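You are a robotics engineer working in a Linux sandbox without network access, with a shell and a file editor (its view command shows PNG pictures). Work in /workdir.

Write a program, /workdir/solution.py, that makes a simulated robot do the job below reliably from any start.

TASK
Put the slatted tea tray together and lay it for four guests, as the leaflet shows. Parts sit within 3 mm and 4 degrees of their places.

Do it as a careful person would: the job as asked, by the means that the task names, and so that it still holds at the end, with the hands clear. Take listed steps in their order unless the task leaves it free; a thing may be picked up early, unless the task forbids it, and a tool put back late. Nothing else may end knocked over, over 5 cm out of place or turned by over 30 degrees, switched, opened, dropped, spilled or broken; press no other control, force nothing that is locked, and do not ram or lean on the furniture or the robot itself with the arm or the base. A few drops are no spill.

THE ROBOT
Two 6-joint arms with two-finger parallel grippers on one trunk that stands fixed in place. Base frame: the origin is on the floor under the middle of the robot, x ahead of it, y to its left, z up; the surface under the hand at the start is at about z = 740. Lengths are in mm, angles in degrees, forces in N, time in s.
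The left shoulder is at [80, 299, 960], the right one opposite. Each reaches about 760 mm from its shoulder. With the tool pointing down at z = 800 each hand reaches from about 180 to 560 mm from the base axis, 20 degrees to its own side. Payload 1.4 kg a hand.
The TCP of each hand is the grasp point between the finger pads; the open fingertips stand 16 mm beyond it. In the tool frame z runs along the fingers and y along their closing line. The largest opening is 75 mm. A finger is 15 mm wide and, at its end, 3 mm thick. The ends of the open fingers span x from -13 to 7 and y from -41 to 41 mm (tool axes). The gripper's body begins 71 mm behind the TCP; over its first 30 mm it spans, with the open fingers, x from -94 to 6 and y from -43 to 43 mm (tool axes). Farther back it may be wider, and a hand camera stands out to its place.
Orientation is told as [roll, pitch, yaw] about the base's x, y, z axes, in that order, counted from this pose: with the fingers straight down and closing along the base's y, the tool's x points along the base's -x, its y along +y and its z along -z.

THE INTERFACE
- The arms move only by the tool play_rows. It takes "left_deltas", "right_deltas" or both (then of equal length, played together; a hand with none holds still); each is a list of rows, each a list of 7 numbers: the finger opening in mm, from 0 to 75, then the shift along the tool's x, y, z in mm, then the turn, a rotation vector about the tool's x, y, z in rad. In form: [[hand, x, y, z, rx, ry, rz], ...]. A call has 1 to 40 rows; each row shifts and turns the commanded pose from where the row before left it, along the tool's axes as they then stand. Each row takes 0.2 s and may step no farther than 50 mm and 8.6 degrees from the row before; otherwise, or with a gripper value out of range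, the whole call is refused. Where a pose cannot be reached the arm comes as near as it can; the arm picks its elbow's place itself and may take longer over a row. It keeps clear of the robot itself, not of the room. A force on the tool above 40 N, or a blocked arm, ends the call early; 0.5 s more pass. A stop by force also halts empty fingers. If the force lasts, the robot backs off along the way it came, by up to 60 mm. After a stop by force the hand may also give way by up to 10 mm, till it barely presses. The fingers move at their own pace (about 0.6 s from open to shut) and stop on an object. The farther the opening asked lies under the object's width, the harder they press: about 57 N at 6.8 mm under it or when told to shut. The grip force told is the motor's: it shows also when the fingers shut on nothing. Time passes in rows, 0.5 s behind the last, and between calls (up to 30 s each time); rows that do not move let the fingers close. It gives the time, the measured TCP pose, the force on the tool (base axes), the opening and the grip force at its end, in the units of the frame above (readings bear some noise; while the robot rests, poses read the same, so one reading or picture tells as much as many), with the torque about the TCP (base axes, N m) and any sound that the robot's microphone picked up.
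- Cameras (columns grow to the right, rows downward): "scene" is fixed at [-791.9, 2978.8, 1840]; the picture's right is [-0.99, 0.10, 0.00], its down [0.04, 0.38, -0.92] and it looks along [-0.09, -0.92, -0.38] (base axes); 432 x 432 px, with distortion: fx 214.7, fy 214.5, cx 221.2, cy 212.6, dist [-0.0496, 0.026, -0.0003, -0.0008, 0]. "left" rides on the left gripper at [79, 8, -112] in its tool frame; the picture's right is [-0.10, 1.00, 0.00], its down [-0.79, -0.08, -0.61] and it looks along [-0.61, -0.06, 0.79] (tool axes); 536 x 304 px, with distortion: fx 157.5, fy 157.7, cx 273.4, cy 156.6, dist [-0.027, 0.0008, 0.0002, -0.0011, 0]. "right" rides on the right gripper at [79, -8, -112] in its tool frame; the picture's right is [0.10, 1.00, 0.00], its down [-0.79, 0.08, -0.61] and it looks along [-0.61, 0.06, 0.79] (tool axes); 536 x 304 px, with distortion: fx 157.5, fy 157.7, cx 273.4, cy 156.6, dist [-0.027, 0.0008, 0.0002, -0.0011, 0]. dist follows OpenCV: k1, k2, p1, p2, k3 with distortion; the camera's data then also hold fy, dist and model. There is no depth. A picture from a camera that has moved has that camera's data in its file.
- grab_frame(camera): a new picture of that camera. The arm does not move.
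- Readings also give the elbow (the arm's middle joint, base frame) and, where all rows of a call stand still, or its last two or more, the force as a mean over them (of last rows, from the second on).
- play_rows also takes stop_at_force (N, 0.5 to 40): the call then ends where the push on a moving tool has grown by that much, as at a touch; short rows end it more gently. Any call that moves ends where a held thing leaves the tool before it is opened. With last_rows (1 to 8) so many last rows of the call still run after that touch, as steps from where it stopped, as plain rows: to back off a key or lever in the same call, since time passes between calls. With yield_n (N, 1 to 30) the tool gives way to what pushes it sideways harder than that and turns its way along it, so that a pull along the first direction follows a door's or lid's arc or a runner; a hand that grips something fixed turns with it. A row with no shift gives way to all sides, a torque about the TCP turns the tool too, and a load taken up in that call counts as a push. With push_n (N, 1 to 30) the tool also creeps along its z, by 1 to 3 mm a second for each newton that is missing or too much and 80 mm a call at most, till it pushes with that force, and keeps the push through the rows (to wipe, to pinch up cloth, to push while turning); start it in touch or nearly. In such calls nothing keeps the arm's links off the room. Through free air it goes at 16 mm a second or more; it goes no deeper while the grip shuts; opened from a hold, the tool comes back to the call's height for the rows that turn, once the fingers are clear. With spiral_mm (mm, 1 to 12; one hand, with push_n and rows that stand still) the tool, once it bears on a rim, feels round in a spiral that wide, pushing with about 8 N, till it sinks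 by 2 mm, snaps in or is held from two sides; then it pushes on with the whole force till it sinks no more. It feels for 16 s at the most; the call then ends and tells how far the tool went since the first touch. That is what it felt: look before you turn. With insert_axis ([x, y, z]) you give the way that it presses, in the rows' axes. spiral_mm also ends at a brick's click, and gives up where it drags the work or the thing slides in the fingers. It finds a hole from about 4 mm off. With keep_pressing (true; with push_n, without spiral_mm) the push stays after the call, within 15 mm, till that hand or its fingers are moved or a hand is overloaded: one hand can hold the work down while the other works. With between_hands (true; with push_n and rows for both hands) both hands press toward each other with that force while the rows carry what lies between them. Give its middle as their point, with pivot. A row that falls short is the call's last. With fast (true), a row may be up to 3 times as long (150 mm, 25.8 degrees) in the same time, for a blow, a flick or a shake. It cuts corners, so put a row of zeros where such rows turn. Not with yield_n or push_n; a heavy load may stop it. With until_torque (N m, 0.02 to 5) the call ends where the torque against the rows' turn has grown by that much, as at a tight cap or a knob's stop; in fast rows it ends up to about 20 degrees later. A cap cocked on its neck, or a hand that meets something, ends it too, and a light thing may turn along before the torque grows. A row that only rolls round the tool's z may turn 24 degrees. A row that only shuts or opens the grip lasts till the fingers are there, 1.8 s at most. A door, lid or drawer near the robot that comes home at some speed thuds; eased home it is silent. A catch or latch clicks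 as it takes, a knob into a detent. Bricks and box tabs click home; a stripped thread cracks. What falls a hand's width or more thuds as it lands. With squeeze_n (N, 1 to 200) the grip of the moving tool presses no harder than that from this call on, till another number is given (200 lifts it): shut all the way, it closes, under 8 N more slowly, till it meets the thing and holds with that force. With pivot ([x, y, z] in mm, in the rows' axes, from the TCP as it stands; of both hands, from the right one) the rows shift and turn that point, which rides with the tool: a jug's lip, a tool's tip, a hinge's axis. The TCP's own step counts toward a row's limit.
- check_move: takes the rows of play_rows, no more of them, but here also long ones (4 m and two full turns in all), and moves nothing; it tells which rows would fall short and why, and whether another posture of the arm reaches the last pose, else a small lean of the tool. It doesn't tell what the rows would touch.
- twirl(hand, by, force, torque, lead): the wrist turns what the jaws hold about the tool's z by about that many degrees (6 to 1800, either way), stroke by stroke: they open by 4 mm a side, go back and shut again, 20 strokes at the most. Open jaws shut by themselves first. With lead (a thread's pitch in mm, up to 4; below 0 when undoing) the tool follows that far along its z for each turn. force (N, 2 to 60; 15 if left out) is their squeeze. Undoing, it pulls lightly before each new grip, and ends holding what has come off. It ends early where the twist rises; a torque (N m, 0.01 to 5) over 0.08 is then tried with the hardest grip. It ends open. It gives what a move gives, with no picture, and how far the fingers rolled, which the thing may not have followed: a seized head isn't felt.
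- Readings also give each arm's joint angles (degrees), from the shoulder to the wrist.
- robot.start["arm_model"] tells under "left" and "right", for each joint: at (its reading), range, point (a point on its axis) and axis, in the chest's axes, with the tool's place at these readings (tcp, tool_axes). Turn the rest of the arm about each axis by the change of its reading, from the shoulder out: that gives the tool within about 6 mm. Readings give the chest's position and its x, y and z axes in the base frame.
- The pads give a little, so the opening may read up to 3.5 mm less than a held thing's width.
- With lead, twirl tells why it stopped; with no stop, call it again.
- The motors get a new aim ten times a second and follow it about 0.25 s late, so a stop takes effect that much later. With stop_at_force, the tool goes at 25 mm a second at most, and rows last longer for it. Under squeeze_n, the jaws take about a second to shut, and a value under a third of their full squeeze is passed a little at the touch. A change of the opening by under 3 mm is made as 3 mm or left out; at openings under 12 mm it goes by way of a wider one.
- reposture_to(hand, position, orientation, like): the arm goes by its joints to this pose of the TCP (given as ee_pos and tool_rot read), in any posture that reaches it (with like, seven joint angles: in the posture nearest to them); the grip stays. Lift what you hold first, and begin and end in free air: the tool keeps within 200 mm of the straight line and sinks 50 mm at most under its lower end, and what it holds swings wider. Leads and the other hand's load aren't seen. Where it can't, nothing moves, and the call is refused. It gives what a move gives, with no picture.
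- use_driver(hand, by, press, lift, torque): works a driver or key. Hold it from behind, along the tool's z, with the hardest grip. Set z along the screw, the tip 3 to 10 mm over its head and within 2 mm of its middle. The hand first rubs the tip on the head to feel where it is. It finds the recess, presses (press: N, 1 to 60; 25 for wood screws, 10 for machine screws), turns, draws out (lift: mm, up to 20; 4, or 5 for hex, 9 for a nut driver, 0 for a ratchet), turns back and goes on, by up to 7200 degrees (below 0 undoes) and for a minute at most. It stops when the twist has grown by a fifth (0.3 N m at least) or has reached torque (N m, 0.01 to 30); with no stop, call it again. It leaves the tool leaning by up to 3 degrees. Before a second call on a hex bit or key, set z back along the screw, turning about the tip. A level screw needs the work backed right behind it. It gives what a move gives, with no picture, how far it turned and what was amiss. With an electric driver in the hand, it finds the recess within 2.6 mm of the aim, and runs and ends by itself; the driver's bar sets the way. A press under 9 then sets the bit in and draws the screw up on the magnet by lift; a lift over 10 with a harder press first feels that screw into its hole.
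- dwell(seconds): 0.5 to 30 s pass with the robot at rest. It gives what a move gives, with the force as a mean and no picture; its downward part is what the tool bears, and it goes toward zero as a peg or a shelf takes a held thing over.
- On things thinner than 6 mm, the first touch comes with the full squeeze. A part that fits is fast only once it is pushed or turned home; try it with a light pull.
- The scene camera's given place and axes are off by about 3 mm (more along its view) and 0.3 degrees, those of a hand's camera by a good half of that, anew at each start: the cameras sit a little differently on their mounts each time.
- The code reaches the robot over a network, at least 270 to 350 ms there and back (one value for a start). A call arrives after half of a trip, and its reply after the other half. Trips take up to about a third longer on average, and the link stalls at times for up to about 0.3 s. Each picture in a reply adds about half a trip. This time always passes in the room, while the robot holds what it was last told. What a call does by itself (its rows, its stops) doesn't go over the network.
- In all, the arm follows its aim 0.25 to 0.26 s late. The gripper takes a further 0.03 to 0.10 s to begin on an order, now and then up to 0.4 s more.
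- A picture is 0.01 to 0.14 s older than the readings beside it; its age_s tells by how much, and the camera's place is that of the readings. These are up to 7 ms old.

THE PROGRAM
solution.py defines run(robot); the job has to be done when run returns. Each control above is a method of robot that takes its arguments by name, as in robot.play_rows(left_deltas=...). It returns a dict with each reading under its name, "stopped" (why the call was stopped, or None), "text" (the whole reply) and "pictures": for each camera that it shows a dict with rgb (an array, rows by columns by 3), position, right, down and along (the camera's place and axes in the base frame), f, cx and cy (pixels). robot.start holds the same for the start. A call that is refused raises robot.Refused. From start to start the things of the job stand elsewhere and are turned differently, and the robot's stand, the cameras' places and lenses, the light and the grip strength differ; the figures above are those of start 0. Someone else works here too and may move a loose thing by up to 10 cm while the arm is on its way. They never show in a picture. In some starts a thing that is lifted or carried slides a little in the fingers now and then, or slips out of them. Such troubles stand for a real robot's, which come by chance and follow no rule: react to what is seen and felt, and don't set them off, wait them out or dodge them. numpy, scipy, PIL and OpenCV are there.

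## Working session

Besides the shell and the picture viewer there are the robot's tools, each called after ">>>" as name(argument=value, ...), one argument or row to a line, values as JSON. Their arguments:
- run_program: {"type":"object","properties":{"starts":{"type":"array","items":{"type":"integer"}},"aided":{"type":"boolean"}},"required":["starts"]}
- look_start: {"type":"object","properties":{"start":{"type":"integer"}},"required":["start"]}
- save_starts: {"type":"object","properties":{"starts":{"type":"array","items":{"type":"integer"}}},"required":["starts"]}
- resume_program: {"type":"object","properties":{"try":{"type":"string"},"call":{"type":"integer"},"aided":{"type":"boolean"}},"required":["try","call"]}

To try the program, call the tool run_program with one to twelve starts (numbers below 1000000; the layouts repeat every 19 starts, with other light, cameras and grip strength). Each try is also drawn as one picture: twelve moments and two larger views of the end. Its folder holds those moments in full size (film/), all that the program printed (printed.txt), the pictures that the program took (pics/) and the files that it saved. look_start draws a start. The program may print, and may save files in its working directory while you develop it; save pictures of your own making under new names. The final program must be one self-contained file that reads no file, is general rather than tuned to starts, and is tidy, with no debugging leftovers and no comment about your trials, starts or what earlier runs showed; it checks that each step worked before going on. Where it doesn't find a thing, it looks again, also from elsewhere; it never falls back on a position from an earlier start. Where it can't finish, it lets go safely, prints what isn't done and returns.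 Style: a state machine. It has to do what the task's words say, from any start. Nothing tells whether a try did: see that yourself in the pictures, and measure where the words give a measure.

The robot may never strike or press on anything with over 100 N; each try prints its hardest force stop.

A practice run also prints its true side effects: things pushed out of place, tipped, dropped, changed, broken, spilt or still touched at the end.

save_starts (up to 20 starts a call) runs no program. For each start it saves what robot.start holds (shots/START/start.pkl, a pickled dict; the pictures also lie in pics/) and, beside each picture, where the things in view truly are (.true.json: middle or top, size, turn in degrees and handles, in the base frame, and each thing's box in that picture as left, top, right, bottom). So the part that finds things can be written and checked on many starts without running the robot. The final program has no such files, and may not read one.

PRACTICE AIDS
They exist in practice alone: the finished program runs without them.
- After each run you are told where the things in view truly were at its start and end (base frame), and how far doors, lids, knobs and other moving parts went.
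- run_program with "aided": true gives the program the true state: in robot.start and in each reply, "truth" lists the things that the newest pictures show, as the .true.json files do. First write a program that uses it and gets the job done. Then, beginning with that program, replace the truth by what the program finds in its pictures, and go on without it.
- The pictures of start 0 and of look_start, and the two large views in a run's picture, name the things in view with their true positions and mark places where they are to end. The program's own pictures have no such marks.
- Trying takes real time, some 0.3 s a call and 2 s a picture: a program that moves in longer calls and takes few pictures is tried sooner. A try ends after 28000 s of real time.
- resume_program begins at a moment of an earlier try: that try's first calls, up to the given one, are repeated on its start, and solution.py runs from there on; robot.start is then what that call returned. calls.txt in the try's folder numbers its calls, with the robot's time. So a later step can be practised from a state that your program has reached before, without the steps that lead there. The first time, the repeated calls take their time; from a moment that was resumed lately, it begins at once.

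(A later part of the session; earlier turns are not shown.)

```bash
cd /workdir; cat src/e_world.py
```

```text
# ------------------------------------------------------------------------------------------------------------- world

SEATED = np.array([0, 0, 0.2, 0.15, 0.15, 0])
LOOSE = np.array([6, 6, 2.5, 4, 4, 6.0])
SCALE_DOUBT = 0.008
LEAFLET_HEIGHT, LEAFLET_SLOPE = 270.0, 2.0
MAP_CORNER, MAP_SIZE, CELL, GRID = np.array([0.0, -1100.0]), np.array([1100, 2200]), 10, 2


def cells_under(points, size):
    return tuple(np.moveaxis(((points[..., :2] - MAP_CORNER) / size).astype(int).clip(0, MAP_SIZE // size - 1), -1, 0))


def relief(parts):
    """A fine map of how high the table and these parts on it stand."""
    heights = np.full(MAP_SIZE // GRID, TABLE, np.float32)
    for part in parts:
        if not isinstance(part.parent, Hand):
            points = apply(part.pose, part.shape.skin if lean(part.pose) < 30 else part.shape.surface)
            np.maximum.at(heights, cells_under(points, GRID), points[:, 2])
    return heights


def differ(shape, A, B, shift, angle):
    """Whether two poses of a shape lie more than a shift or an angle apart."""
    change = inverse(A) @ B
    return length(change[:3, 3]) > shift or max(lean(change), abs(heading(change)) if shape.period else 0) > angle


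def carry_over(T):
    """Turns a small motion of a frame into that of a frame which sits at T in it."""
    back = T[:3, :3].T
    return np.block([[back, -np.radians(back @ np.cross(np.eye(3), T[:3, 3]))], [np.zeros((3, 3)), back]])


class Part:
    """A part lies on the table (no parent), sits on another part, or is in a hand."""

    def __init__(self, shape, slot):
        self.shape, self.slot = shape, slot
        self.parent, self.local = None, None
        self.hits = self.misses = 0
        self.in_view = self.covered = False

    @property
    def pose(self):
        if self.local is None:
            raise Trouble(f"it is not known where the {self.shape.name} is")
        return self.local if self.parent is None else self.parent.pose @ self.local

    @property
    def middle(self):
        return apply(self.pose, self.shape.middle[None])[0]

    @property
    def resting(self):
        """The pose, upright unless the part clearly leans."""
        return upright(self.pose) if lean(self.pose) < 6 else self.pose

    @property
    def stands_on_table(self):
        return self.parent is None and abs(self.local[2, 3] - TABLE) < 2 and lean(self.local) < 2

    @property
    def astray(self):
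        """Whether the part leans, or lies on something other than the table."""
        return self.pose[2, 3] > TABLE + 5 or lean(self.pose) > 6

    @property
    def fallen(self):
        return lean(self.pose) > 45

    @property
    def lost(self):
        return self.local is None or self.misses > 0


class World:
    """A Kalman filter over the arms' errors and the parts' poses, and a map of where the table is bare."""

    def __init__(self, hands):
        n = len(ARM_ERRORS)
        self.hands = hands
        for i, hand in enumerate(hands):
            hand.slot, hand.parent = slice(n * i, n * i + n), None
        shapes = [shape for shape in SHAPES for _ in range(shape.count)]
        self.parts = [Part(shape, slice(2 * n + 6 * i, 2 * n + 6 * i + 6)) for i, shape in enumerate(shapes)]
        self.covariance = np.diag(np.r_[ARM_ERRORS, ARM_ERRORS, np.zeros(6 * len(shapes))] ** 2)
        self.frame = self.parts[0]
        cells = (np.moveaxis(np.indices(MAP_SIZE // CELL), 0, -1) + 0.5) * CELL + MAP_CORNER
        self.cells = np.dstack([cells, np.full(cells.shape[:2], TABLE)])
        self.bare, self.white = np.zeros((2, *cells.shape[:2]), int)
        self.occupied = np.zeros(cells.shape[:2], bool)

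    def of(self, shape):
        return [part for part in self.parts if part.shape is shape]

    def known(self):
        return [part for part in self.parts if part.local is not None]

    def load_on(self, base):
        """The lid or sieve that sits on a vessel, if there is one."""
        return next((part for part in self.known() if part.parent is base and not part.lost), None)

    # ---- the filter

    def motion(self, thing):
        """How a part or a hand moves, in its own axes, per unit of the filter's state."""
        J = np.zeros((6, len(self.covariance)))
        if isinstance(thing, Hand):
            J[:, thing.slot] = thing.sensitivity()
        elif thing is not None:
            J = carry_over(thing.local) @ self.motion(thing.parent)
            J[:, thing.slot] += np.eye(6)
        return J

    def relative_motion(self, parts, hand):
        back, own = inverse(hand.pose), self.motion(hand)
        return np.vstack([self.motion(part) - carry_over(back @ part.pose) @ own for part in parts])

    def blur(self, part, spread):
        """Add doubt to a part's pose: in its own axes or, while it is held, in those of the tool."""
        A = carry_over(part.local if isinstance(part.parent, Hand) else np.eye(4)) * spread
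        self.covariance[part.slot, part.slot] += A @ A.T

    def forget(self, part, axes, spread):
        rows = np.arange(part.slot.start, part.slot.stop)[axes]
        self.covariance[rows, :] = self.covariance[:, rows] = 0
        self.covariance[rows, rows] = np.square(spread)

    def attach(self, part, parent):
        """Let a part move with another parent from now on."""
        local = part.pose if parent is None else inverse(parent.pose) @ part.pose
        change = np.eye(len(self.covariance))
        change[part.slot] = self.motion(part) - carry_over(local) @ self.motion(parent)
        self.covariance = change @ self.covariance @ change.T
        part.parent, part.local = parent, local

    def seat(self, part, height):
        """Take it that a part stands upright at this height over its parent."""
        part.local = flat(*part.local[:2, 3], height, heading(part.local))
        self.forget(part, [2, 3, 4], SEATED[2:5])

    def drop(self, part):
        """Take it that a part has fallen, and lies somewhere under where it was."""
        part.parent, part.local, part.misses = None, flat(*part.pose[:2, 3], TABLE, heading(part.pose)), 1
        self.forget(part, np.arange(6), SEATED + (15, 15, 0, 0, 0, 10))

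    def age(self, hand):
        """An arm's wandering error fades and renews itself as the arm moves."""
        if hand.travelled:
            kept, rows = np.exp(-0.03 - hand.travelled / 40), np.arange(hand.slot.start, hand.slot.stop)[WANDER]
            self.covariance[rows, :] *= kept
            self.covariance[:, rows] *= kept
            self.covariance[rows, rows] += (1 - kept ** 2) * ARM_ERRORS[WANDER] ** 2
            hand.errors[WANDER] *= kept
            hand.travelled = 0.0

    def absorb(self, hand, pairs):
        """Update the filter by sightings of parts."""
        parts, n = [part for part, _ in pairs], 6 * len(pairs)
        information, pull = np.zeros((n, n)), np.zeros(n)
        for i, (part, s) in enumerate(pairs):
            ray, own = np.r_[s.eye, 0, 0, 0], slice(6 * i, 6 * i + 6)
            bias = np.diag(np.r_[[length(s.eye) / 900] * 3, [min(1.0, 20 / max(part.shape.half))] * 3] ** 2)
            damping = np.linalg.inv(np.eye(6) + s.information @ (bias + np.outer(ray, ray) * SCALE_DOUBT ** 2))
            information[own, own], pull[own] = damping @ s.information, damping @ s.pull
        x = np.zeros(len(self.covariance))
        for _ in range(3):
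            A, back = self.relative_motion(parts, hand), inverse(hand.camera)
            miss = np.concatenate([difference(s.seen, back @ part.pose) for part, s in pairs])
            gain = self.covariance @ A.T @ np.linalg.inv(np.eye(n) + information @ A @ self.covariance @ A.T)
            step = gain @ (pull + information @ (A @ x - miss)) - x
            x += step
            for other in self.hands:
                other.errors += step[other.slot]
            for part in self.known():
                part.local = part.local @ nudge(step[part.slot])
        self.covariance -= gain @ information @ A @ self.covariance
        self.covariance = (self.covariance + self.covariance.T) / 2

    # ---- looking

    def look(self, hand, shot=None, fallen=None):
        """Take a picture, follow the known parts in it, and search it for the lost ones, but for a kind that may have fallen over."""
        picture = hand.picture(shot)
        self.age(hand)
        for part in self.known():
            part.in_view = False
            self.blur(part, (0.3, 0.1, 0.3, 0.25, 0.5, 0.25) if part.parent is hand else (0.04, 0.04, 0, 0, 0, 0.03))
        self.track(hand, picture, fallen)
        self.merge_twins()
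        for shapes in ((SLAT, PAN, FRAME), (TEAPOT, PITCHER, SIEVE, CUP, LID)):
            self.search(hand, picture, [shape for shape in shapes if shape is not fallen])
        self.map_table(hand, picture)
        picture.camera = hand.camera
        return picture

    def scene(self, hand, but=()):
        back = inverse(hand.camera)
        return [(part.shape, back @ part.pose) for part in self.known() if part not in but and not part.lost]

    def fit(self, hand, picture, parts, extra=0.0):
        A, back = self.relative_motion(parts, hand), inverse(hand.camera)
        covariance = A @ self.covariance @ A.T + np.diag(np.resize(SEATED * 2 + 0.25 + extra, len(A)) ** 2)
        return align(picture, [(part.shape, back @ part.pose) for part in parts], covariance, self.scene(hand, parts))

    def track(self, hand, picture, fallen):
        back = inverse(hand.camera)
        middles = {part: (back @ part.pose)[:3, 3] for part in self.known()
                   if not part.covered and not (part.lost and part.shape is fallen)}
        parts = [part for part, at in middles.items() if length(at) < 330 + 5 * max(part.shape.half) and length(at) < 750
                 and at[2] > 0.3 * length(at) - max(part.shape.half)]
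        if not parts:
            return
        pairs = list(zip(parts, self.fit(hand, picture, parts)))
        good = [(part, s) for part, s in pairs if s.good and (not part.lost or s.share > 0.3 and s.agreement > 0.72)]
        if good:
            self.absorb(hand, good)
        for part, s in pairs:
            if (part, s) not in good and s.amount > 10 and s.share > 0.25:
                spread = LOOSE * (1, 1, 0, 0, 0, 1) if part.stands_on_table else LOOSE
                wide, = self.fit(hand, picture, [part], spread)
                if wide.good and wide.support > 0.5 and wide.agreement > 0.75 and (wide.share > 0.45 or part.parent is hand):
                    self.blur(part, spread)
                    self.absorb(hand, [(part, wide)])
                    good.append((part, wide))
                elif s.agreement > 0.7 and not part.lost:
                    self.absorb(hand, [(part, s)])
                    good.append((part, s))
                elif s.share > 0.4 and s.amount > 14 and part.parent is not hand and s.eye[2] > 0.3 * length(s.eye):
                    part.misses += not (part.fallen and s.inside > 0.5)
            if part.parent is hand and part not in dict(good):
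                good += self.find_in_hand(hand, picture, part)
        for part, s in good:
            part.hits, part.misses, part.in_view, part.sighting = part.hits + 1, 0, True, s

    def merge_twins(self):
        """Where two parts have come to follow the same thing, give up the one that has been seen less."""
        for a, b in permutations(self.parts, 2):
            if a.shape is b.shape and not a.lost and b.local is not None and b.parent is None:
                if length(a.middle - b.middle) < 9 and (a.parent or a.hits >= b.hits):
                    b.local, b.in_view = None, False

    def compare(self, hand, picture, part, options, spread=LOOSE / 2):
        """Sightings of a part at some poses in the tool's axes, and a score for each."""
        others, covariance = self.scene(hand, [part]), np.diag(spread) ** 2
        tries = [align(picture, [(part.shape, inverse(hand.mount) @ option)], covariance, others)[0] for option in options]
        return tries, np.array([s.good * (s.agreement + 0.3 * s.support) * s.amount / (s.amount + 3) for s in tries])

    def find_in_hand(self, hand, picture, part, options=None):
        """Try other poses for a held part: by default, those after a slide in the fingers and a swing between them."""
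        if options is None:
            down = -hand.pose[2, :3]
            options = [pose(slide * down) @ pose((0, 0, 8), turn(1, swing)) @ flat(0, 0, -8) @ part.local
                       for slide in np.arange(0, 0.7 * part.shape.height + 1, 8) for swing in range(-45, 46, 15)]
        tries, scores = self.compare(hand, picture, part, options, LOOSE / 1.5)
        s = tries[scores.argmax()]
        if scores.max() < 0.8:
            return []
        part.local = hand.mount @ s.seen
        self.blur(part, LOOSE)
        self.absorb(hand, [(part, s)])
        return [(part, s)]

    def check_heading(self, hand, picture, part):
        """From close by, make sure of which way a lip or a spout points."""
        if part.shape.period == 360 and part.in_view and part.shape.opens_to(part.sighting.eye):
            turns = flat(0, 0, 0, np.arange(0, 360, 15))
            tries, scores = self.compare(hand, picture, part, inverse(hand.pose) @ part.pose @ turns, (0.7, 0.7, 0.7, 0.7, 0.7, 6))
            if scores.max() > max(1.02, scores[[-1, 0, 1]].max() + 0.06):
                part.local = part.local @ turns[scores.argmax()]
                self.forget(part, [5], 10)
                self.absorb(hand, [(part, tries[scores.argmax()])])

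    def expected(self, hand, picture):
        """For each colour, the pixels that the parts which are not lost account for."""
        masks = {colour: np.zeros_like(picture.blind) for colour in picture.colours}
        for shape, seen in self.scene(hand):
            solid = np.vstack([shape.extremes, shape.surface[:300]])
            for colour, mask in masks.items():
                if colour in (COLOUR[shape.contrast], "wood") or shape is SLAT:
                    picture.paint(mask, apply(seen, solid), int(shape is not SLAT or colour in ("yellow", "wood")))
        return {colour: cv2.dilate(mask, np.ones((7, 7), np.uint8)) > 0 for colour, mask in masks.items()}

    def guesses(self, hand, picture, shape, patch):
        """Poses at which a shape might make a patch; an oblong's y axis points away from the robot."""
        camera = hand.camera
        rays = picture.rays(cv2.convexHull(cv2.findNonZero(patch))[:, 0]) @ camera[:3, :3].T
        for level in self.levels(shape, camera[:3, 3], rays.mean(0)) if rays[:, 2].max() < -0.2 else ():
            ground = camera[:3, 3] + rays * (level + shape.waist - camera[2, 3]) / rays[:, 2:]
            (x, y), sides, angle = cv2.minAreaRect(ground[:, :2].astype(np.float32))
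            short, long = np.array(sorted(sides)) / 2 / sorted(shape.half)
            if not (0.45 < long < 2.6 and 0.5 < short < 2.0) or length(np.array([x, y]) - camera[:2, 3]) > 620:
                continue
            if shape.period == 180:
                yaws = [(angle + 90 * ((sides[0] > sides[1]) != (shape.half[0] > shape.half[1]))) % 180 - 180]
            else:
                yaws = np.arange(0, 360, 30) if shape.period else [0.0]
                depth = cv2.distanceTransform(np.pad(patch, 1), cv2.DIST_L2, 5)[1:-1, 1:-1]
                ray = camera[:3, :3] @ picture.rays(np.argwhere(depth > 0.8 * depth.max()).mean(0)[None, ::-1])[0]
                x, y, _ = camera[:3, 3] + ray * (level + shape.waist - camera[2, 3]) / ray[2]
            yield from (flat(x, y, level, yaw) for yaw in yaws)

    def levels(self, shape, eye, ray):
        """The heights at which a part seen along this ray may stand."""
        if shape is not FRAME and self.frame.local is not None:
            spot = apply(inverse(self.frame.pose), (eye + ray * (TABLE + FRAME.height + shape.waist - eye[2]) / ray[2])[None])[0]
            if (np.abs(spot[:2]) < np.array(FRAME.half) + 10).all():
                return TABLE, TABLE + FRAME.floor + 1, TABLE + FRAME.ledge_top, TABLE + FRAME.height
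        return TABLE,

    def candidates(self, hand, picture, shape, expected):
        """Sightings of an upright shape in the patches of its colour that no known part accounts for, with score and level."""
        colour = COLOUR[shape.contrast]
        mask = (picture.colours[colour] & ~expected[colour] & (picture.blind == 0)).astype(np.uint8)
        mask = cv2.morphologyEx(cv2.morphologyEx(mask, cv2.MORPH_CLOSE, np.ones((2, 2))), cv2.MORPH_OPEN, np.ones((3, 3)))
        guesses = [guess for patch in pieces(mask) for guess in self.guesses(hand, picture, shape, patch)]
        guesses += [raised(base.pose, base.shape.height - shape.plug) for base in self.known()
                    if shape in (SIEVE, LID) and base.in_view and isinstance(base.shape, shape.covers)]
        back, others, own = inverse(hand.camera), self.scene(hand), self.motion(hand)
        for guess in guesses:
            A = carry_over(inverse(hand.pose) @ guess) @ own
            doubt = np.sqrt(np.diag(A @ self.covariance @ A.T)).clip(0, 15)
            spread = np.r_[9, 9, doubt[2] + 0.5, doubt[3:5] + 0.3, 4 if shape.period == 180 else 12]
            s, = align(picture, [(shape, back @ guess)], np.diag(spread) ** 2, others)
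            if s.good and s.share > 0.55 and s.agreement > 0.72 and s.inside > 0.55 and s.outside < 0.35:
                yield s.agreement + 0.1 * s.share, s, guess[2, 3]

    def search(self, hand, picture, shapes):
        shapes = [shape for shape in shapes if any(part.lost and part.parent is not hand for part in self.of(shape))]
        if not shapes:
            return
        expected, pairs = self.expected(hand, picture), []
        found = [candidate for shape in shapes for candidate in self.candidates(hand, picture, shape, expected)]
        for _, s, level in sorted(found, key=lambda candidate: -candidate[0]):
            at = hand.camera @ s.fitted
            gaps = {part: length(part.middle - apply(at, s.shape.middle[None])[0]) for part in self.known()}
            free = [part for part in self.of(s.shape) if part.lost and part.parent is not hand]
            rivals = [part for part, gap in gaps.items() if gap < (12 if s.shape is SLAT else 27) and not part.lost
                      and (part.shape is s.shape or part.shape.period != 180)]
            if not free or rivals or any(s.overlaps(other) for _, other in pairs):
                continue
            part = min(free, key=lambda p: gaps.get(p, 150))
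            part.parent, part.local = None, flat(*at[:2, 3], level, heading(at))
            self.forget(part, np.arange(6), SEATED + (60, 60, 0, 0, 0, 15) if level == TABLE else LOOSE * (10, 10, 2, 1, 1, 2))
            part.hits, part.misses, part.in_view, part.sighting = 1, 0, True, s
            pairs.append((part, s))
        if pairs:
            self.absorb(hand, pairs)

    def locate(self, part, hand, pictures):
        """Find a lost part, however it lies, in some pictures; failing that, keep the best clue to where it is."""
        evidence = Evidence(self, part.shape, pictures)
        clues = evidence.clues()
        if not len(clues):
            return
        merit, T = evidence.best_pose(clues)
        if merit < 0.8:
            part.parent, part.local = None, flat(*clues[0, :2], TABLE)
            return
        if part.shape is not SLAT and abs(T[2, 2]) > 0.95:
            T = T @ pose(part.shape.middle) @ nudge(np.r_[0, 0, 0, np.degrees(np.cross(UP, T[2, :3]) * T[2, 2])]) @ pose(-part.shape.middle)
        part.parent, part.local, part.hits, part.misses = hand, inverse(hand.pose) @ T, 1, 0
        self.forget(part, np.arange(6), 2.5 * np.r_[1, 1, 1, part.shape.wobble])
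        self.attach(part, None)
        if not part.astray:
            self.seat(part, TABLE)

    def map_table(self, hand, picture):
        """Count, for each cell of the table, how often it showed bare wood or something white and unknown."""
        for part in self.known():
            if part.in_view and part.hits > 1 and part.parent is None:
                self.occupied[cells_under(apply(part.pose, part.shape.skin[::9]), CELL)] = True
        if sum(part.in_view for part in self.known()) < 3:
            return
        Q = apply(inverse(hand.camera), self.cells.reshape(-1, 3))
        pixels = picture.project(Q)
        clear = picture.shows(Q) & (length(Q) < min(800, 3.3 * (hand.camera[2, 3] - TABLE)))
        clear &= ~picture.lookup(self.expected(hand, picture)["wood"], pixels)
        wood = cv2.erode(cv2.medianBlur(picture.colours["wood"].astype(np.uint8), 5), np.ones((3, 3))) > 0
        self.bare += (clear & picture.lookup(wood, pixels)).reshape(self.bare.shape)
        self.white += (clear & picture.lookup(picture.pale, pixels)).reshape(self.bare.shape)

    def leaflet(self):
        """How high the leaflet may stand over each cell: it is white, stands behind the frame and leans back."""
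        spots = apply(inverse(self.frame.pose), self.cells) if self.frame.local is not None else 0 * self.cells
        white = (spots[..., 1] > 200) & (self.white > self.bare) & (cv2.dilate(self.occupied.astype(np.uint8), np.ones((3, 3))) == 0)
        for operation, size in ((cv2.MORPH_OPEN, 3), (cv2.MORPH_CLOSE, 7), (cv2.MORPH_OPEN, 9)):
            white = cv2.morphologyEx(white.astype(np.uint8), operation, np.ones((size, size)))
        near = (white > 0) & (np.abs(spots[..., 0]) < 350)
        if not near.any():
            return white * np.float32(LEAFLET_HEIGHT)
        depths = [spots @ turn(2, angle)[:, 1] for angle in range(-30, 31, 2)]
        depth = max((depth - depth[near].min() for depth in depths), key=lambda depth: np.exp(-depth[near] / 20).sum())
        rise = np.where(depth > -15, LEAFLET_SLOPE * (depth + 18), np.inf)
        return (cv2.dilate(white, np.ones((3, 3))) * np.minimum(rise, LEAFLET_HEIGHT)).astype(np.float32)

    def table(self):
        return cv2.morphologyEx(((self.bare > self.white) | self.occupied).astype(np.uint8), cv2.MORPH_CLOSE, np.ones((3, 3))) > 0

    def work_area(self):
        """The cells of bare table among the places where parts have been seen."""
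        hull = np.zeros(self.bare.shape, np.uint8)
        cv2.fillConvexPoly(hull, cv2.convexHull(np.argwhere(self.occupied)[:, ::-1].astype(np.int32)), 1)
        return (cv2.dilate(hull, np.ones((11, 11))) > 0) & self.table()


class Evidence:
    """What some pictures of the table say together about where a missing part lies, at whatever lean."""

    def __init__(self, world, shape, pictures):
        self.shape, self.parts = shape, [part for part in world.known() if not part.lost]
        self.heights, self.table, self.rng = relief(self.parts), world.table(), np.random.default_rng(0)
        self.views = [(picture, *self.votes(picture)) for picture in pictures]
        self.body = shape.surface[:100]

    def votes(self, picture):
        """For each pixel: whether it speaks for the part or against it, and how far off the known things are."""
        colour = COLOUR[self.shape.contrast]
        depths = np.full((2, *picture.blind.shape), 9999, np.float32)
        for part in self.parts:
            Q = apply(inverse(picture.camera) @ part.pose, np.vstack([part.shape.skin, part.shape.surface]))
            Q = Q[Q[:, 2] > 20]
            column, row = np.clip(picture.project(Q).round(), 0, picture.size - 1).astype(int).T
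            np.minimum.at(depths[int(COLOUR[part.shape.contrast] == colour)], (row, column), length(Q))
        unlike, alike = cv2.erode(depths[0], np.ones((3, 3))), cv2.erode(depths[1], np.ones((5, 5)))
        votes = np.where(picture.colours[colour], alike >= unlike, -1) * (picture.blind == 0)
        return np.pad(cv2.blur(votes.astype(np.float32), (3, 3))[1:-1, 1:-1], 1), np.minimum(unlike, alike)

    def at(self, points):
        """The votes for some points; the background beyond the table has none to give."""
        total = -2.0 * len(self.views) * (points[..., 2] < self.heights[cells_under(points, GRID)] - 2)
        for picture, votes, depths in self.views:
            eye, Q = picture.camera[:3, 3], apply(inverse(picture.camera), points)
            pixels = picture.project(Q)
            ground = eye + (points - eye) * (eye[2] - TABLE) / np.maximum(eye[2] - points[..., 2:], 1)
            seen = (Q[..., 2] > 20) & (length(Q) < picture.lookup(depths, pixels) + 5)
            total += seen * np.minimum(picture.lookup(votes, pixels), self.table[cells_under(ground, CELL)])
        return total

    def clues(self):
        """The points in space that most pictures speak for, the best one first."""
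        points = [np.zeros((1, 3))]
        for picture, votes, _ in self.views:
            rays = picture.rays(self.rng.permutation(np.argwhere(votes > 0.6))[:3000, ::-1]) @ picture.camera[:3, :3].T
            rays = rays[rays[:, 2] < -0.4]
            drops = TABLE + self.rng.uniform(0, 120, (12, len(rays), 1)) - picture.camera[2, 3]
            points.append((picture.camera[:3, 3] + rays * drops / rays[:, 2:]).reshape(-1, 3))
        points = np.vstack(points)
        votes = self.at(points)
        return points[np.argsort(-votes)[:min(300, (votes > max(0.7, 0.6 * votes.max())).sum())]]

    def scores(self, T):
        points = apply(T, self.shape.extremes), apply(T, self.body)
        gap = np.minimum(*((p[..., 2] - self.heights[cells_under(p, GRID)]).min(-1) for p in points))
        return self.at(points[1]).mean(-1) - 0.04 * np.abs(gap) - 9 * (lean(T) > self.shape.most_lean)

    def rough_poses(self, clues, at_rest):
        """Unlike poses in which the part takes in the clues, lies on something and keeps out of what is seen to be empty:
        either as it would rest on a level top, or at any lean."""
        yaw, roll = self.rng.uniform(0, 360, (2, 4000))
        leans = self.rng.choice(self.shape.rests, 4000) if at_rest else self.rng.uniform(0, self.shape.most_lean, 4000)
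        R, middle = turn(2, yaw) @ turn(0, leans) @ turn(2, roll), pose(self.shape.middle)
        T = pose(self.rng.choice(clues, len(R)) - (R @ self.rng.choice(self.body, len(R))[..., None])[..., 0], R)
        order = np.argsort(-self.scores(T))
        T = T[np.concatenate([order[leans[order] // 45 == band][:12] for band in range(5)])]
        for spread in np.geomspace(6, 1, 16):
            steps = self.rng.normal(0, spread, (len(T), 16, 6)) * (self.rng.random((len(T), 16, 6)) < 0.5)
            steps[:, 0] = 0
            steps[..., 3:] = steps[..., 5:] * T[:, None, 2, :3] * self.shape.wobble[2] if at_rest else steps[..., 3:] * self.shape.wobble
            tries = T[:, None] @ middle @ nudge(steps.reshape(-1, 6)).reshape(-1, 16, 4, 4) @ inverse(middle)
            scores = self.scores(tries)
            T, scores = tries[np.arange(len(T)), scores.argmax(1)], scores.max(1)
        chosen = []
        for i in np.argsort(-scores):
            if scores[i] > max(0.4 * scores.max(), 0) and all(differ(self.shape, T[i], other, 10, 18) for other in chosen):
                chosen.append(T[i])
        return chosen[:9]

    def best_pose(self, clues):
        """The pose of most merit; a lip or a spout hardly shows in the rough poses, so it is tried all round."""
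        def best(poses):
            return max(map(self.refined, poses), key=lambda fit: fit[0], default=(0, None))

        merit, T = best(self.rough_poses(clues, True) + self.rough_poses(clues, False))
        return best(T @ flat(0, 0, 0, np.arange(0, 360, 20))) if merit and self.shape.period == 360 else (merit, T)

    def refined(self, T):
        """The pose near by whose outline best fits all pictures, and its merit, which is less where it looks unsteady."""
        for spread in (3.0, 1.5, 0.7):
            doubt = np.diag(spread * np.r_[1, 1, 1, self.shape.wobble]) ** 2
            information, pull, found, amount = np.linalg.inv(doubt), np.zeros(6), 0.0, 15.0
            for picture, _, _ in self.views:
                back = inverse(picture.camera)
                s, = align(picture, [(self.shape, back @ T)], doubt, [(part.shape, back @ part.pose) for part in self.parts])
                information += s.information
                pull += s.pull + s.information @ difference(back @ T, s.seen)
                found, amount = found + s.agreement * s.amount, amount + s.amount
            T = T @ nudge(np.linalg.solve(information, pull))
        unsteady = min(18, *np.abs(lean(T) - self.shape.rests))
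        return found / amount + 0.4 * self.scores(T) / len(self.views) - 0.006 * unsteady, T
```

```bash
cd /workdir; cat src/f_planner.py
```

```text
# ----------------------------------------------------------------------------------------------------------- planner

FINGERTIP = 16.0
TILTS = (-30, -20, -10, 0, 10, 20, 30, 38, 45, 50, 54, 58, 61)
ALL_ROUND = np.arange(0, 360, 15)
STAGING_COST, TIPS_BACK = 30.0, 27.0
TRUNK = ((160, 400, 885), (120, 380, 1030))
GUARDED = np.array([(x, y, -71.0) for x in (-94, 6) for y in (-43, 43)] + [(6.5, y, FINGERTIP) for y in (-41, 41)])
GUARD_FRONT = np.array([177] * 4 + [165] * 2)


class Grips:
    """A family of ways to hold a shape, as tool poses in its axes; those of one kind differ only by its symmetry.

    The pads touch the shape at the height `contact`, `depth` above the fingertips. Lifted by `entry` they are clear of it.
    With a skew (twist, roll, shift) the hand comes in at another pose, and the part gives way as the fingers close.
    """

    def __init__(self, shape, width, opening, contact, depth, squeeze, headings, offsets=(0,), skews=((0, 0, 0),),
                 tilts=TILTS, cost=0.0):
        self.width, self.opening, self.release, self.squeeze = width, opening, width + (2 if shape is SLAT else 9), squeeze
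        self.entry, self.least_cost = shape.height - contact + depth + 7, cost
        yaw, tilt, offset, skew = (grid.ravel() for grid in np.meshgrid(headings, tilts, offsets, range(len(skews))))
        twist, roll, shift = np.array(skews, float)[skew].T
        dip = np.maximum(0, depth * np.cos(np.radians(tilt)) + 5.5 * np.abs(np.sin(np.radians(tilt))) - depth)
        spot = flat(0, 0, contact + dip, yaw) @ flat(offset, 0, 0)
        tool = pose(R=turn(1, -tilt) @ DOWN) @ flat(0, 0, depth - FINGERTIP)
        held, approach = spot @ tool, spot @ flat(0, shift, 0, twist) @ pose(R=turn(0, roll)) @ tool
        closed, wide = (np.vstack([Gripper(sign).cloud(gap) for sign in (-1, 1)]) for gap in (width + 9, opening))
        tips = apply(approach, wide[wide[:, 2] > 10])[..., 2].min(1)
        approach = raised(approach, np.where(roll != 0, 0.3 - tips, 0))

        def clear(T, cloud, lifts):
            points = np.vstack([apply(raised(T, lift), cloud) for lift in lifts])
            return shape.distance(points[points[:, 2] < shape.height + 3]).min(initial=9) > 2

        fits = np.array([clear(a, closed, (0, 12, 24)) and clear(b, wide, (0, 12, 24)) for a, b in zip(held, approach)])
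        self.held, self.approach = held[fits], approach[fits]
        self.cost = (cost + 0.35 * np.abs(tilt) + 0.008 * tilt ** 2 + 0.2 * np.abs(offset) + 0.2 * np.maximum(offset, 0)
                     + 0.5 * np.abs(twist) + 0.3 * np.abs(shift))[fits]
        kinds = np.c_[yaw % (shape.period or 1), tilt, offset][fits]
        _, self.samples, self.kind = np.unique(kinds, axis=0, return_index=True, return_inverse=True)

    def best_of_kind(self, costs):
        best = np.full(len(self.samples), np.inf)
        np.minimum.at(best, self.kind, costs)
        return best[self.kind]


class Pinches:
    """Ways to hold a part that has fallen over: from all round some lines through it, each the y axis of a pose. As the
    tool can lean only so far, the part still leans by `left` when it is set down."""
    least_cost = 50.0

    def __init__(self, shape, width, opening, squeeze, lines):
        self.width, self.opening, self.release, self.squeeze = width, opening, opening, squeeze
        self.entry = 50
        tilt, depth = (grid.ravel() for grid in np.meshgrid(np.arange(0, 360, 9), (4, 9)))
        held = (lines[:, None] @ pose(R=turn(1, tilt)) @ flat(0, 0, depth - FINGERTIP)).reshape(-1, 4, 4)
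        cloud = Gripper(1).cloud(width + 12)
        fits = shape.distance(apply(held, cloud[cloud[:, 2] > -80])).min(1) > 2
        self.held = self.approach = held[fits]
        self.left = np.maximum(90 * self.held[:, 2, 1] ** 2, 180 - lean(self.held) - np.where(self.held[:, 2, 0] < 0, 53, 35))
        self.cost = self.least_cost + self.left + 60 * (self.left > TIPS_BACK) + np.tile(9 - depth, len(lines))[fits]


def either_way(*angles):
    return sorted({(base + sign * angle) % 360 for base in (0, 180) for sign in (-1, 1) for angle in angles})


# The first family of each shape is the one to set it in its place with; the others only fetch it from an awkward spot.
GRIPS = {
    PAN: [Grips(PAN, 6, 30, 17, 8, 45, (0, 180), (-16, 0))],
    SLAT: [Grips(SLAT, 30, 46, 10, 6, 40, (90, 270), (-60, -30, 0, 25, 50)),
           Grips(SLAT, 30, 46, 10, 6, 40, (90, 270), (-45, 0, 45), [(0, r, s * r) for r in (-10, 10) for s in (0, -0.45)],
                 (-20, 0, 20), 25),
           Grips(SLAT, 30, 62, 10, 6, 40, (90, 270), (-62, -30, 0), [(t, 0, 0) for t in (-30, -15, 15, 30)], TILTS[3:11], 20)],
    TEAPOT: [Grips(TEAPOT, 57, 75, 20, 10, 25, either_way(0, 15, 30, 40, 48, 55, 62)),
             Grips(TEAPOT, 42, 58, 52, 7, 30, ALL_ROUND, tilts=TILTS[3:], cost=15),
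             Grips(TEAPOT, 7.5, 36, 36, 12, 45, (0, 180), (-46,), [(t, 0, 0) for t in (-20, -10, 0, 10, 20)], TILTS[3:], 20)],
    PITCHER: [Grips(PITCHER, 56, 75, 22, 10, 25, either_way(0, 15, 30, 45, 60)),
              Grips(PITCHER, 50, 70, 54, 8, 30, either_way(0, 15, 30, 45, 60), tilts=TILTS[7:], cost=10)],
    SIEVE: [Grips(SIEVE, 58, 75, 24.5, 8, 15, ALL_ROUND)],
    LID: [Grips(LID, 12, 34, 23.5, 6, 18, ALL_ROUND)],
    CUP: [Grips(CUP, 47.5, 75, 30.5, 11, 16, ALL_ROUND),
          Grips(CUP, 47.5, 75, 30.5, 7, 16, ALL_ROUND, tilts=TILTS[8:], cost=10)]}
UPWARDS = pose(R=turn(0, np.array([90, -90])))
PINCHES = {
    PAN: [],
    SLAT: [Pinches(SLAT, 12, 34, 40, np.vstack([flat(x, y, 6) @ UPWARDS for x in (-9, 9) for y in (-25, 0, 25)]))],
    TEAPOT: [Pinches(TEAPOT, 57, 75, 25, np.vstack([flat(0, 0, 20, ALL_ROUND), flat(0, 0, 28.5, ALL_ROUND[::3]) @ UPWARDS[0]]))],
    PITCHER: [Pinches(PITCHER, 56, 75, 25, flat(0, 0, 22, ALL_ROUND))],
    SIEVE: [Pinches(SIEVE, 57, 75, 15, flat(0, 0, 21, ALL_ROUND)), Pinches(SIEVE, 36, 56, 15, flat(0, 0, 7, ALL_ROUND))],
    LID: [Pinches(LID, 42, 64, 15, flat(0, 0, 9, ALL_ROUND)), Pinches(LID, 31, 56, 15, flat(0, 0, 3, ALL_ROUND))],
    CUP: [Pinches(CUP, 47, 75, 16, flat(0, 0, 29, ALL_ROUND)), Pinches(CUP, 43, 70, 16, flat(0, 0, 17, ALL_ROUND))]}


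def sole(shape):
    """A sparse grid over the shape's footprint."""
    return np.unique(((shape.skin / 8).round() * 8).clip(shape.skin.min(0), shape.skin.max(0)) * (1, 1, 0), axis=0)


def symmetries(shape):
    return flat(0, 0, 0, np.arange(0, 360, shape.period or 10))


def grown(heights, margin):
    return cv2.dilate(heights, cv2.getStructuringElement(cv2.MORPH_ELLIPSE, (2 * margin // GRID + 1,) * 2))


def trunk_depth(points):
    """How deep the points reach into the room that the robot's trunk may take up."""
    x, y, z = np.moveaxis(points, -1, 0)
    return np.max([np.minimum.reduce([front - x, side - np.abs(y), top - z]) for front, side, top in TRUNK], axis=(0, -1))


def trunk_margin(hand, q):
    """How far the gripper stays out of the zone in which the robot guards its trunk."""
    x, y, z = np.moveaxis(apply(hand.forward(q), GUARDED), -1, 0)
    return np.maximum.reduce([x - GUARD_FRONT, np.abs(y) - 420, z - 897]).min(-1)


class Plan(NamedTuple):
    """How to take a part, and the pose to leave it in: its place, a spot on the table, or none that is known yet."""
    cost: float = np.inf
    hand: Hand = None
    grips: Grips = None
    grip: int = 0
    spot: np.ndarray = None


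def cheapest(*plans):
    return min(plans, key=lambda plan: plan.cost)


class Planner:
    """Chooses grips and routes over a height map of the table, from which the part in question is left out."""

    def __init__(self, world, part=None):
        self.world, self.part = world, part
        parts, trunk = relief(other for other in world.known() if part is None or part not in (other, other.parent)), relief(())
        for x, y, z in TRUNK:
            rows, columns = cells_under(np.array([(x, -y), (x, y)]), GRID)
            trunk[:rows[0], columns[0]:columns[1]] = z
        leaflet = cv2.resize(world.leaflet(), parts.shape[::-1], interpolation=cv2.INTER_NEAREST) + TABLE
        self.tops = {margin: np.maximum(leaflet, grown(np.maximum(parts, trunk), margin)) for margin in (0, 4, 10, 20)}
        self.tops["passing"] = np.maximum(grown(parts, 20) + 18, leaflet)
        self.tops["tall"] = cv2.dilate(np.maximum(trunk, leaflet), np.ones((31, 31))) + 10

    def depths(self, points, *margins):
        """How deep the points reach under the things on the table, when these are grown by each margin."""
        cells = cells_under(points, GRID)
        return [(self.tops[margin][cells] - points[..., 2]).max(-1) for margin in margins]

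    def reach_costs(self, hand, tools):
        """How near each pose takes the arm to the ends of its joints, or to where the robot guards its trunk."""
        q, margin = hand.joints_for(tools)
        above, upper_margin = hand.joints_for(raised(tools, GRIPS[self.part.shape][0].entry + 15))
        margin = np.minimum.reduce([margin, upper_margin + 1, trunk_margin(hand, q) + 2, trunk_margin(hand, above) + 2])
        stretched = np.maximum(0, 38 - np.minimum(q, above)[..., 2])
        return np.where(margin > 3, 0.6 * np.maximum(0, 25 - margin) + 4 * np.maximum(0, 13 - margin) + 8 * stretched, np.inf)

    def costs(self, hand, tools, opening):
        """What speaks against each tool pose: the arm's limits, and things close to the gripper."""
        costs = self.reach_costs(hand, tools)
        near = np.flatnonzero(costs < np.inf)
        cloud = hand.gripper.cloud(opening)
        tips, body = (apply(tools[near], cloud[which]) for which in (cloud[:, 2] > -12, cloud[:, 2] <= -12))
        if self.part.shape is SLAT and opening < GRIPS[SLAT][0].opening:
            tips[..., 2] += 10 * (tips[..., 2] > TABLE + 25)
        (touch, close, loose), (hit, beside) = self.depths(tips, 0, 4, 10), self.depths(body, 10, 20)
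        costs[near] += np.where((touch > 0) | (hit > -4), np.inf,
                                25 * (close > 0) + 6 * (loose > 0) + 2 * np.maximum(0, hit + 12) + 5 * (beside > -10))
        return costs

    def pick_opening(self, grips):
        in_pocket = self.part.shape is SLAT and TABLE + FRAME.ledge_top - 8 < self.part.pose[2, 3] < TABLE + FRAME.height - 3
        return grips.release + 1 if in_pocket and lean(self.part.pose) < 15 else grips.opening

    def pick_costs(self, hand, grips, at, opening):
        costs = self.costs(hand, at @ grips.approach, opening) + grips.cost
        if isinstance(grips, Pinches):
            costs += 80 * np.abs((at @ grips.held)[:, 2, 1]) + 0.2 * (180 - lean(at @ grips.held))
            near, cloud = costs < np.inf, hand.gripper.cloud(opening - 6)
            coming = inverse(at) @ raised(at @ grips.held[near, None], np.array([8, 16, 28, 40]))
            costs[near] += 50 * (self.part.shape.distance(apply(coming, cloud[cloud[:, 2] > -45])) < 0).any((1, 2))
        elif grips.least_cost:
            swung = apply(at @ grips.approach @ inverse(grips.held), sole(self.part.shape)) * (1, 1, 0) + at[2, 3] * UP
            costs += 40 * (self.depths(swung, 4)[0] > 3)
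        return costs

    def place_costs(self, hand, grips, at):
        """For each grip, the cost of the best way to set the part down at a pose with it."""
        return grips.best_of_kind(self.costs(hand, at @ grips.held, grips.release))

    def picks(self, grips, banned):
        """For each hand, the cost of taking the part with each grip."""
        picks = {hand: self.pick_costs(hand, grips, self.part.resting, self.pick_opening(grips)) for hand in self.world.hands}
        for hand, family, grip in banned:
            picks[hand][grip if family is grips else []] += 60
        return picks

    def plan(self, target, banned=(), direct=True):
        leaning = lean(self.part.pose)
        best = self.plan_upright(target, banned, direct) if leaning < 45 else Plan()
        for grips in PINCHES[self.part.shape] if best.cost == np.inf and leaning > 10 else ():
            best = cheapest(best, *(Plan(costs.min(), hand, grips, costs.argmin()) for hand, costs in self.picks(grips, banned).items()))
        return best

    def plan_upright(self, target, banned, direct):
        families, hands, best = GRIPS[self.part.shape], self.world.hands, Plan()
        main = families[0]
        places = {hand: self.place_costs(hand, main, target) + main.cost + 60 * (lean(main.held) < 149) for hand in hands}
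        onward = min((costs + main.cost).min() for costs in places.values())
        for grips in families:
            if grips.least_cost + STAGING_COST * (grips is not main) > best.cost:
                continue
            picks = self.picks(grips, banned)
            for hand in hands if grips is main and direct else ():
                costs = picks[hand] + places[hand]
                best = cheapest(best, Plan(costs.min(), hand, grips, costs.argmin(), target))
            for hand in hands:
                if picks[hand].min() + STAGING_COST + onward < best.cost:
                    best = cheapest(best, self.staging(hand, grips, picks[hand], places))
        return best

    def free_spots(self):
        """Poses at which the part would stand on bare table, well clear of the others."""
        shape, world = self.part.shape, self.world
        x, y, z = world.cells[::3, ::3][world.work_area()[::3, ::3]].T
        spots = flat(x[:, None], y[:, None], z[:, None], np.arange(0, shape.period or 1, 30)).reshape(-1, 4, 4)
        footprint = apply(spots, sole(shape)[::1 + len(sole(shape)) // 100])
        return spots[(self.depths(footprint, 20)[0] < 1) & world.work_area()[cells_under(footprint, CELL)].all(-1)]

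    def staging(self, hand, grips, picks, places):
        """The best plan that leaves the part on the table, from where some hand can take it on to the target."""
        main, spots, best = GRIPS[self.part.shape][0], self.free_spots(), Plan()
        if not len(spots):
            return best
        rough, onward = np.full((2, len(spots)), np.inf)
        for k in np.argsort(picks)[:6]:
            tools = spots[:, None] @ grips.held[grips.kind == grips.kind[k]][::1 if self.part.shape.period else 3]
            rough = np.minimum(rough, picks[k] + self.reach_costs(hand, tools).min(1))
        for other, costs in places.items():
            costs = costs + main.cost
            for k in np.argsort(costs + 0.01 * np.cos(np.arange(len(costs))))[:6]:
                onward = np.minimum(onward, costs[k] + self.reach_costs(other, spots @ main.held[k]))
        haul = 0.03 * length(spots[:, :2, 3] - self.part.pose[:2, 3])
        rough += onward + haul + STAGING_COST
        for tried, i in enumerate(np.argsort(rough)[:200]):
            if rough[i] >= best.cost or tried > 30 and best.cost < np.inf:
                break
            there = picks + self.place_costs(hand, grips, spots[i])
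            rest = min((self.pick_costs(other, main, spots[i], main.opening) + costs).min() for other, costs in places.items())
            best = cheapest(best, Plan(there.min() + rest + haul[i] + STAGING_COST, hand, grips, there.argmin(), spots[i]))
        return best

    def spot_for(self, hand, opening):
        """A pose on the table for the held part: upright, or so nearly that it tips upright; else lying as it is, but
        where it can be taken better; else as nearly upright as it can be."""
        shape, held, best = self.part.shape, inverse(self.part.local), (np.inf, None)
        spots, fingers = self.free_spots(), apply(held, hand.gripper.cloud(opening))
        if not shape.period == 360:
            spots = (spots[:, None] @ symmetries(shape)[::1 if shape.period else 3]).reshape(-1, 4, 4)
        lefts = np.unique(np.maximum(0, 180 - lean(held) - np.array([61, 53, 45, 35])))
        attitudes, lying = [nudge(np.r_[0, 0, 0, unit(np.cross(held[:3, 2], -UP)) * left]) for left in lefts], pose(R=self.part.pose[:3, :3])
        for attitude in attitudes + [lying]:
            penalty = 100 if attitude is lying else 2 * lean(attitude) + 300 * (lean(attitude) > TIPS_BACK + 3)
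            penalty += 600 * max(0, abs((attitude @ held)[2, 1]) - 0.45)
            if penalty > best[0] or not len(spots):
                continue
            x, y, _ = attitude[:3, :3] @ shape.middle
            lowest = min(apply(attitude, shape.extremes)[:, 2].min(), apply(attitude, fingers)[:, 2].min() - 2)
            poses = spots @ flat(-x, -y, -lowest) @ attitude
            costs = self.costs(hand, poses @ held, opening) + penalty + 0.03 * length(poses[:, :2, 3] - self.part.pose[:2, 3])
            if attitude is lying:
                costs[costs < np.inf] += self.righting_costs(poses[costs < np.inf], lying)
            best = min(best, (costs.min(), poses[costs.argmin()]), key=lambda option: option[0])
        return best[1]

    def righting_costs(self, poses, attitude):
        """The cost of taking a part that lies at each of some poses so that it can be stood up."""
        costs = np.full(len(poses), np.inf)
        for grips, hand in product(PINCHES[self.part.shape], self.world.hands):
            tools = attitude @ grips.held
            own = grips.cost + 80 * np.abs(tools[:, 2, 1]) + np.where((grips.left < TIPS_BACK) & (lean(tools) > 125), 0, np.inf)
            for k in np.argsort(own)[:min(5, (own < np.inf).sum())]:
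                costs = np.minimum(costs, own[k] + self.costs(hand, poses @ grips.held[k], grips.opening))
        return costs

    def turn_for(self, hand, target, opening):
        """The turn of the held part, among those that look alike, with which it is best set down; None if there is none."""
        turns = symmetries(self.part.shape)
        tools = target @ turns @ inverse(self.part.local)
        costs = self.costs(hand, tools, opening) + 0.02 * np.abs(hand.joints_for(tools)[0][:, 5])
        return turns[costs.argmin()] if costs.min() < np.inf else None

    def viewpoint(self, hand, point, height, spin=0.0):
        """The tool pose from which the camera best sees a point from about this height; None if there is none."""
        towards = np.degrees(np.arctan2(*(point - hand.shoulder)[1::-1]))
        tilt, swerve, rise = (grid.ravel() for grid in np.meshgrid(np.arange(-20, 51, 10), (-30, 0, 30), (0, 40, 80)))
        R = turn(2, towards + spin + swerve) @ turn(1, -tilt) @ DOWN
        ray = R @ unit(np.array([-0.3, 0, 1]))
        tools = pose(point + ray * ((height + rise) / ray[:, 2])[:, None] - R @ hand.mount[:3, 3], R)
        clear = self.depths(apply(tools, hand.gripper.cloud(WIDE_OPEN)), 20)[0] < -20
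        costs = np.where(clear & (hand.joints_for(tools)[1] > 15), np.abs(tilt) + np.abs(swerve) + 0.5 * rise, np.inf)
        return tools[costs.argmin()] if costs.min() < np.inf else None

    def route(self, hand, target):
        """Joint readings that lead to a tool pose: up, across as low as is safe for a load that may swing, and down."""
        def joints(T):
            return within_limits(hand.joints_for(T)[0])

        points = hand.gripper.cloud(hand.opening or hand.width)
        if self.part is not None and self.part.parent is hand:
            load = apply(self.part.local, np.vstack([sole(self.part.shape), self.part.shape.extremes]))
            points = np.vstack([points, load, *apply(pose(R=turn(1, np.array([-15, 15]))), load)])
        end, distance, best = joints(target), length(target[:3, 3] - hand.pose[:3, 3]), (np.inf, None)
        share = np.linspace(0, 1, 3 + int(np.abs(end - hand.q).max() / 1.5 + distance / 20))
        direct = hand.pose_at(hand.q + share[:, None] * (end - hand.q))
        allowed = max(-8, trunk_depth(apply(direct[[0, -1]], points)).max() + 2)
        inward = unit((hand.shoulder - direct[:, :3, 3]) * (1, 1, 0)) * np.sin(np.pi * share)[:, None] ** 0.7
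        for bow, bearing in ((0, 0), (50, 0), (50, 180), (60, 90), (60, 270), (110, 0), (110, 180), (130, 90), (130, 270)):
            if 0.5 * bow >= best[0]:
                break
            base, lift = pose(bow * inward @ turn(2, bearing)) @ direct, np.zeros(len(share))
            for _ in range(5):
                way = joints(raised(base, lift))
                swept = apply(hand.pose_at(way), points)
                lacking, near = self.depths(swept, "passing", "tall")
                lacking = np.maximum(lacking, 30.0 * ((trunk_margin(hand, way) < 1) | (trunk_depth(swept) > allowed)))
                if lacking.max() < 3:
                    break
                lift = np.maximum(lift, lift + lacking)
                lift = np.minimum(np.maximum.accumulate(lift), np.maximum.accumulate(lift[::-1])[::-1])
            cost = lift.max() + 0.5 * bow + 150 * (near > 0).mean()
            if lacking.max() < 10 and cost < best[0]:
                up, down = (joints(raised(base[i], lift[i] * np.linspace(0, 1, 5))) for i in (0, -1))
                best = cost, np.vstack([up[1:], way, down[::-1]])
        if best[1] is None:
            raise Trouble("there is no clear way")
        return best[1]
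```

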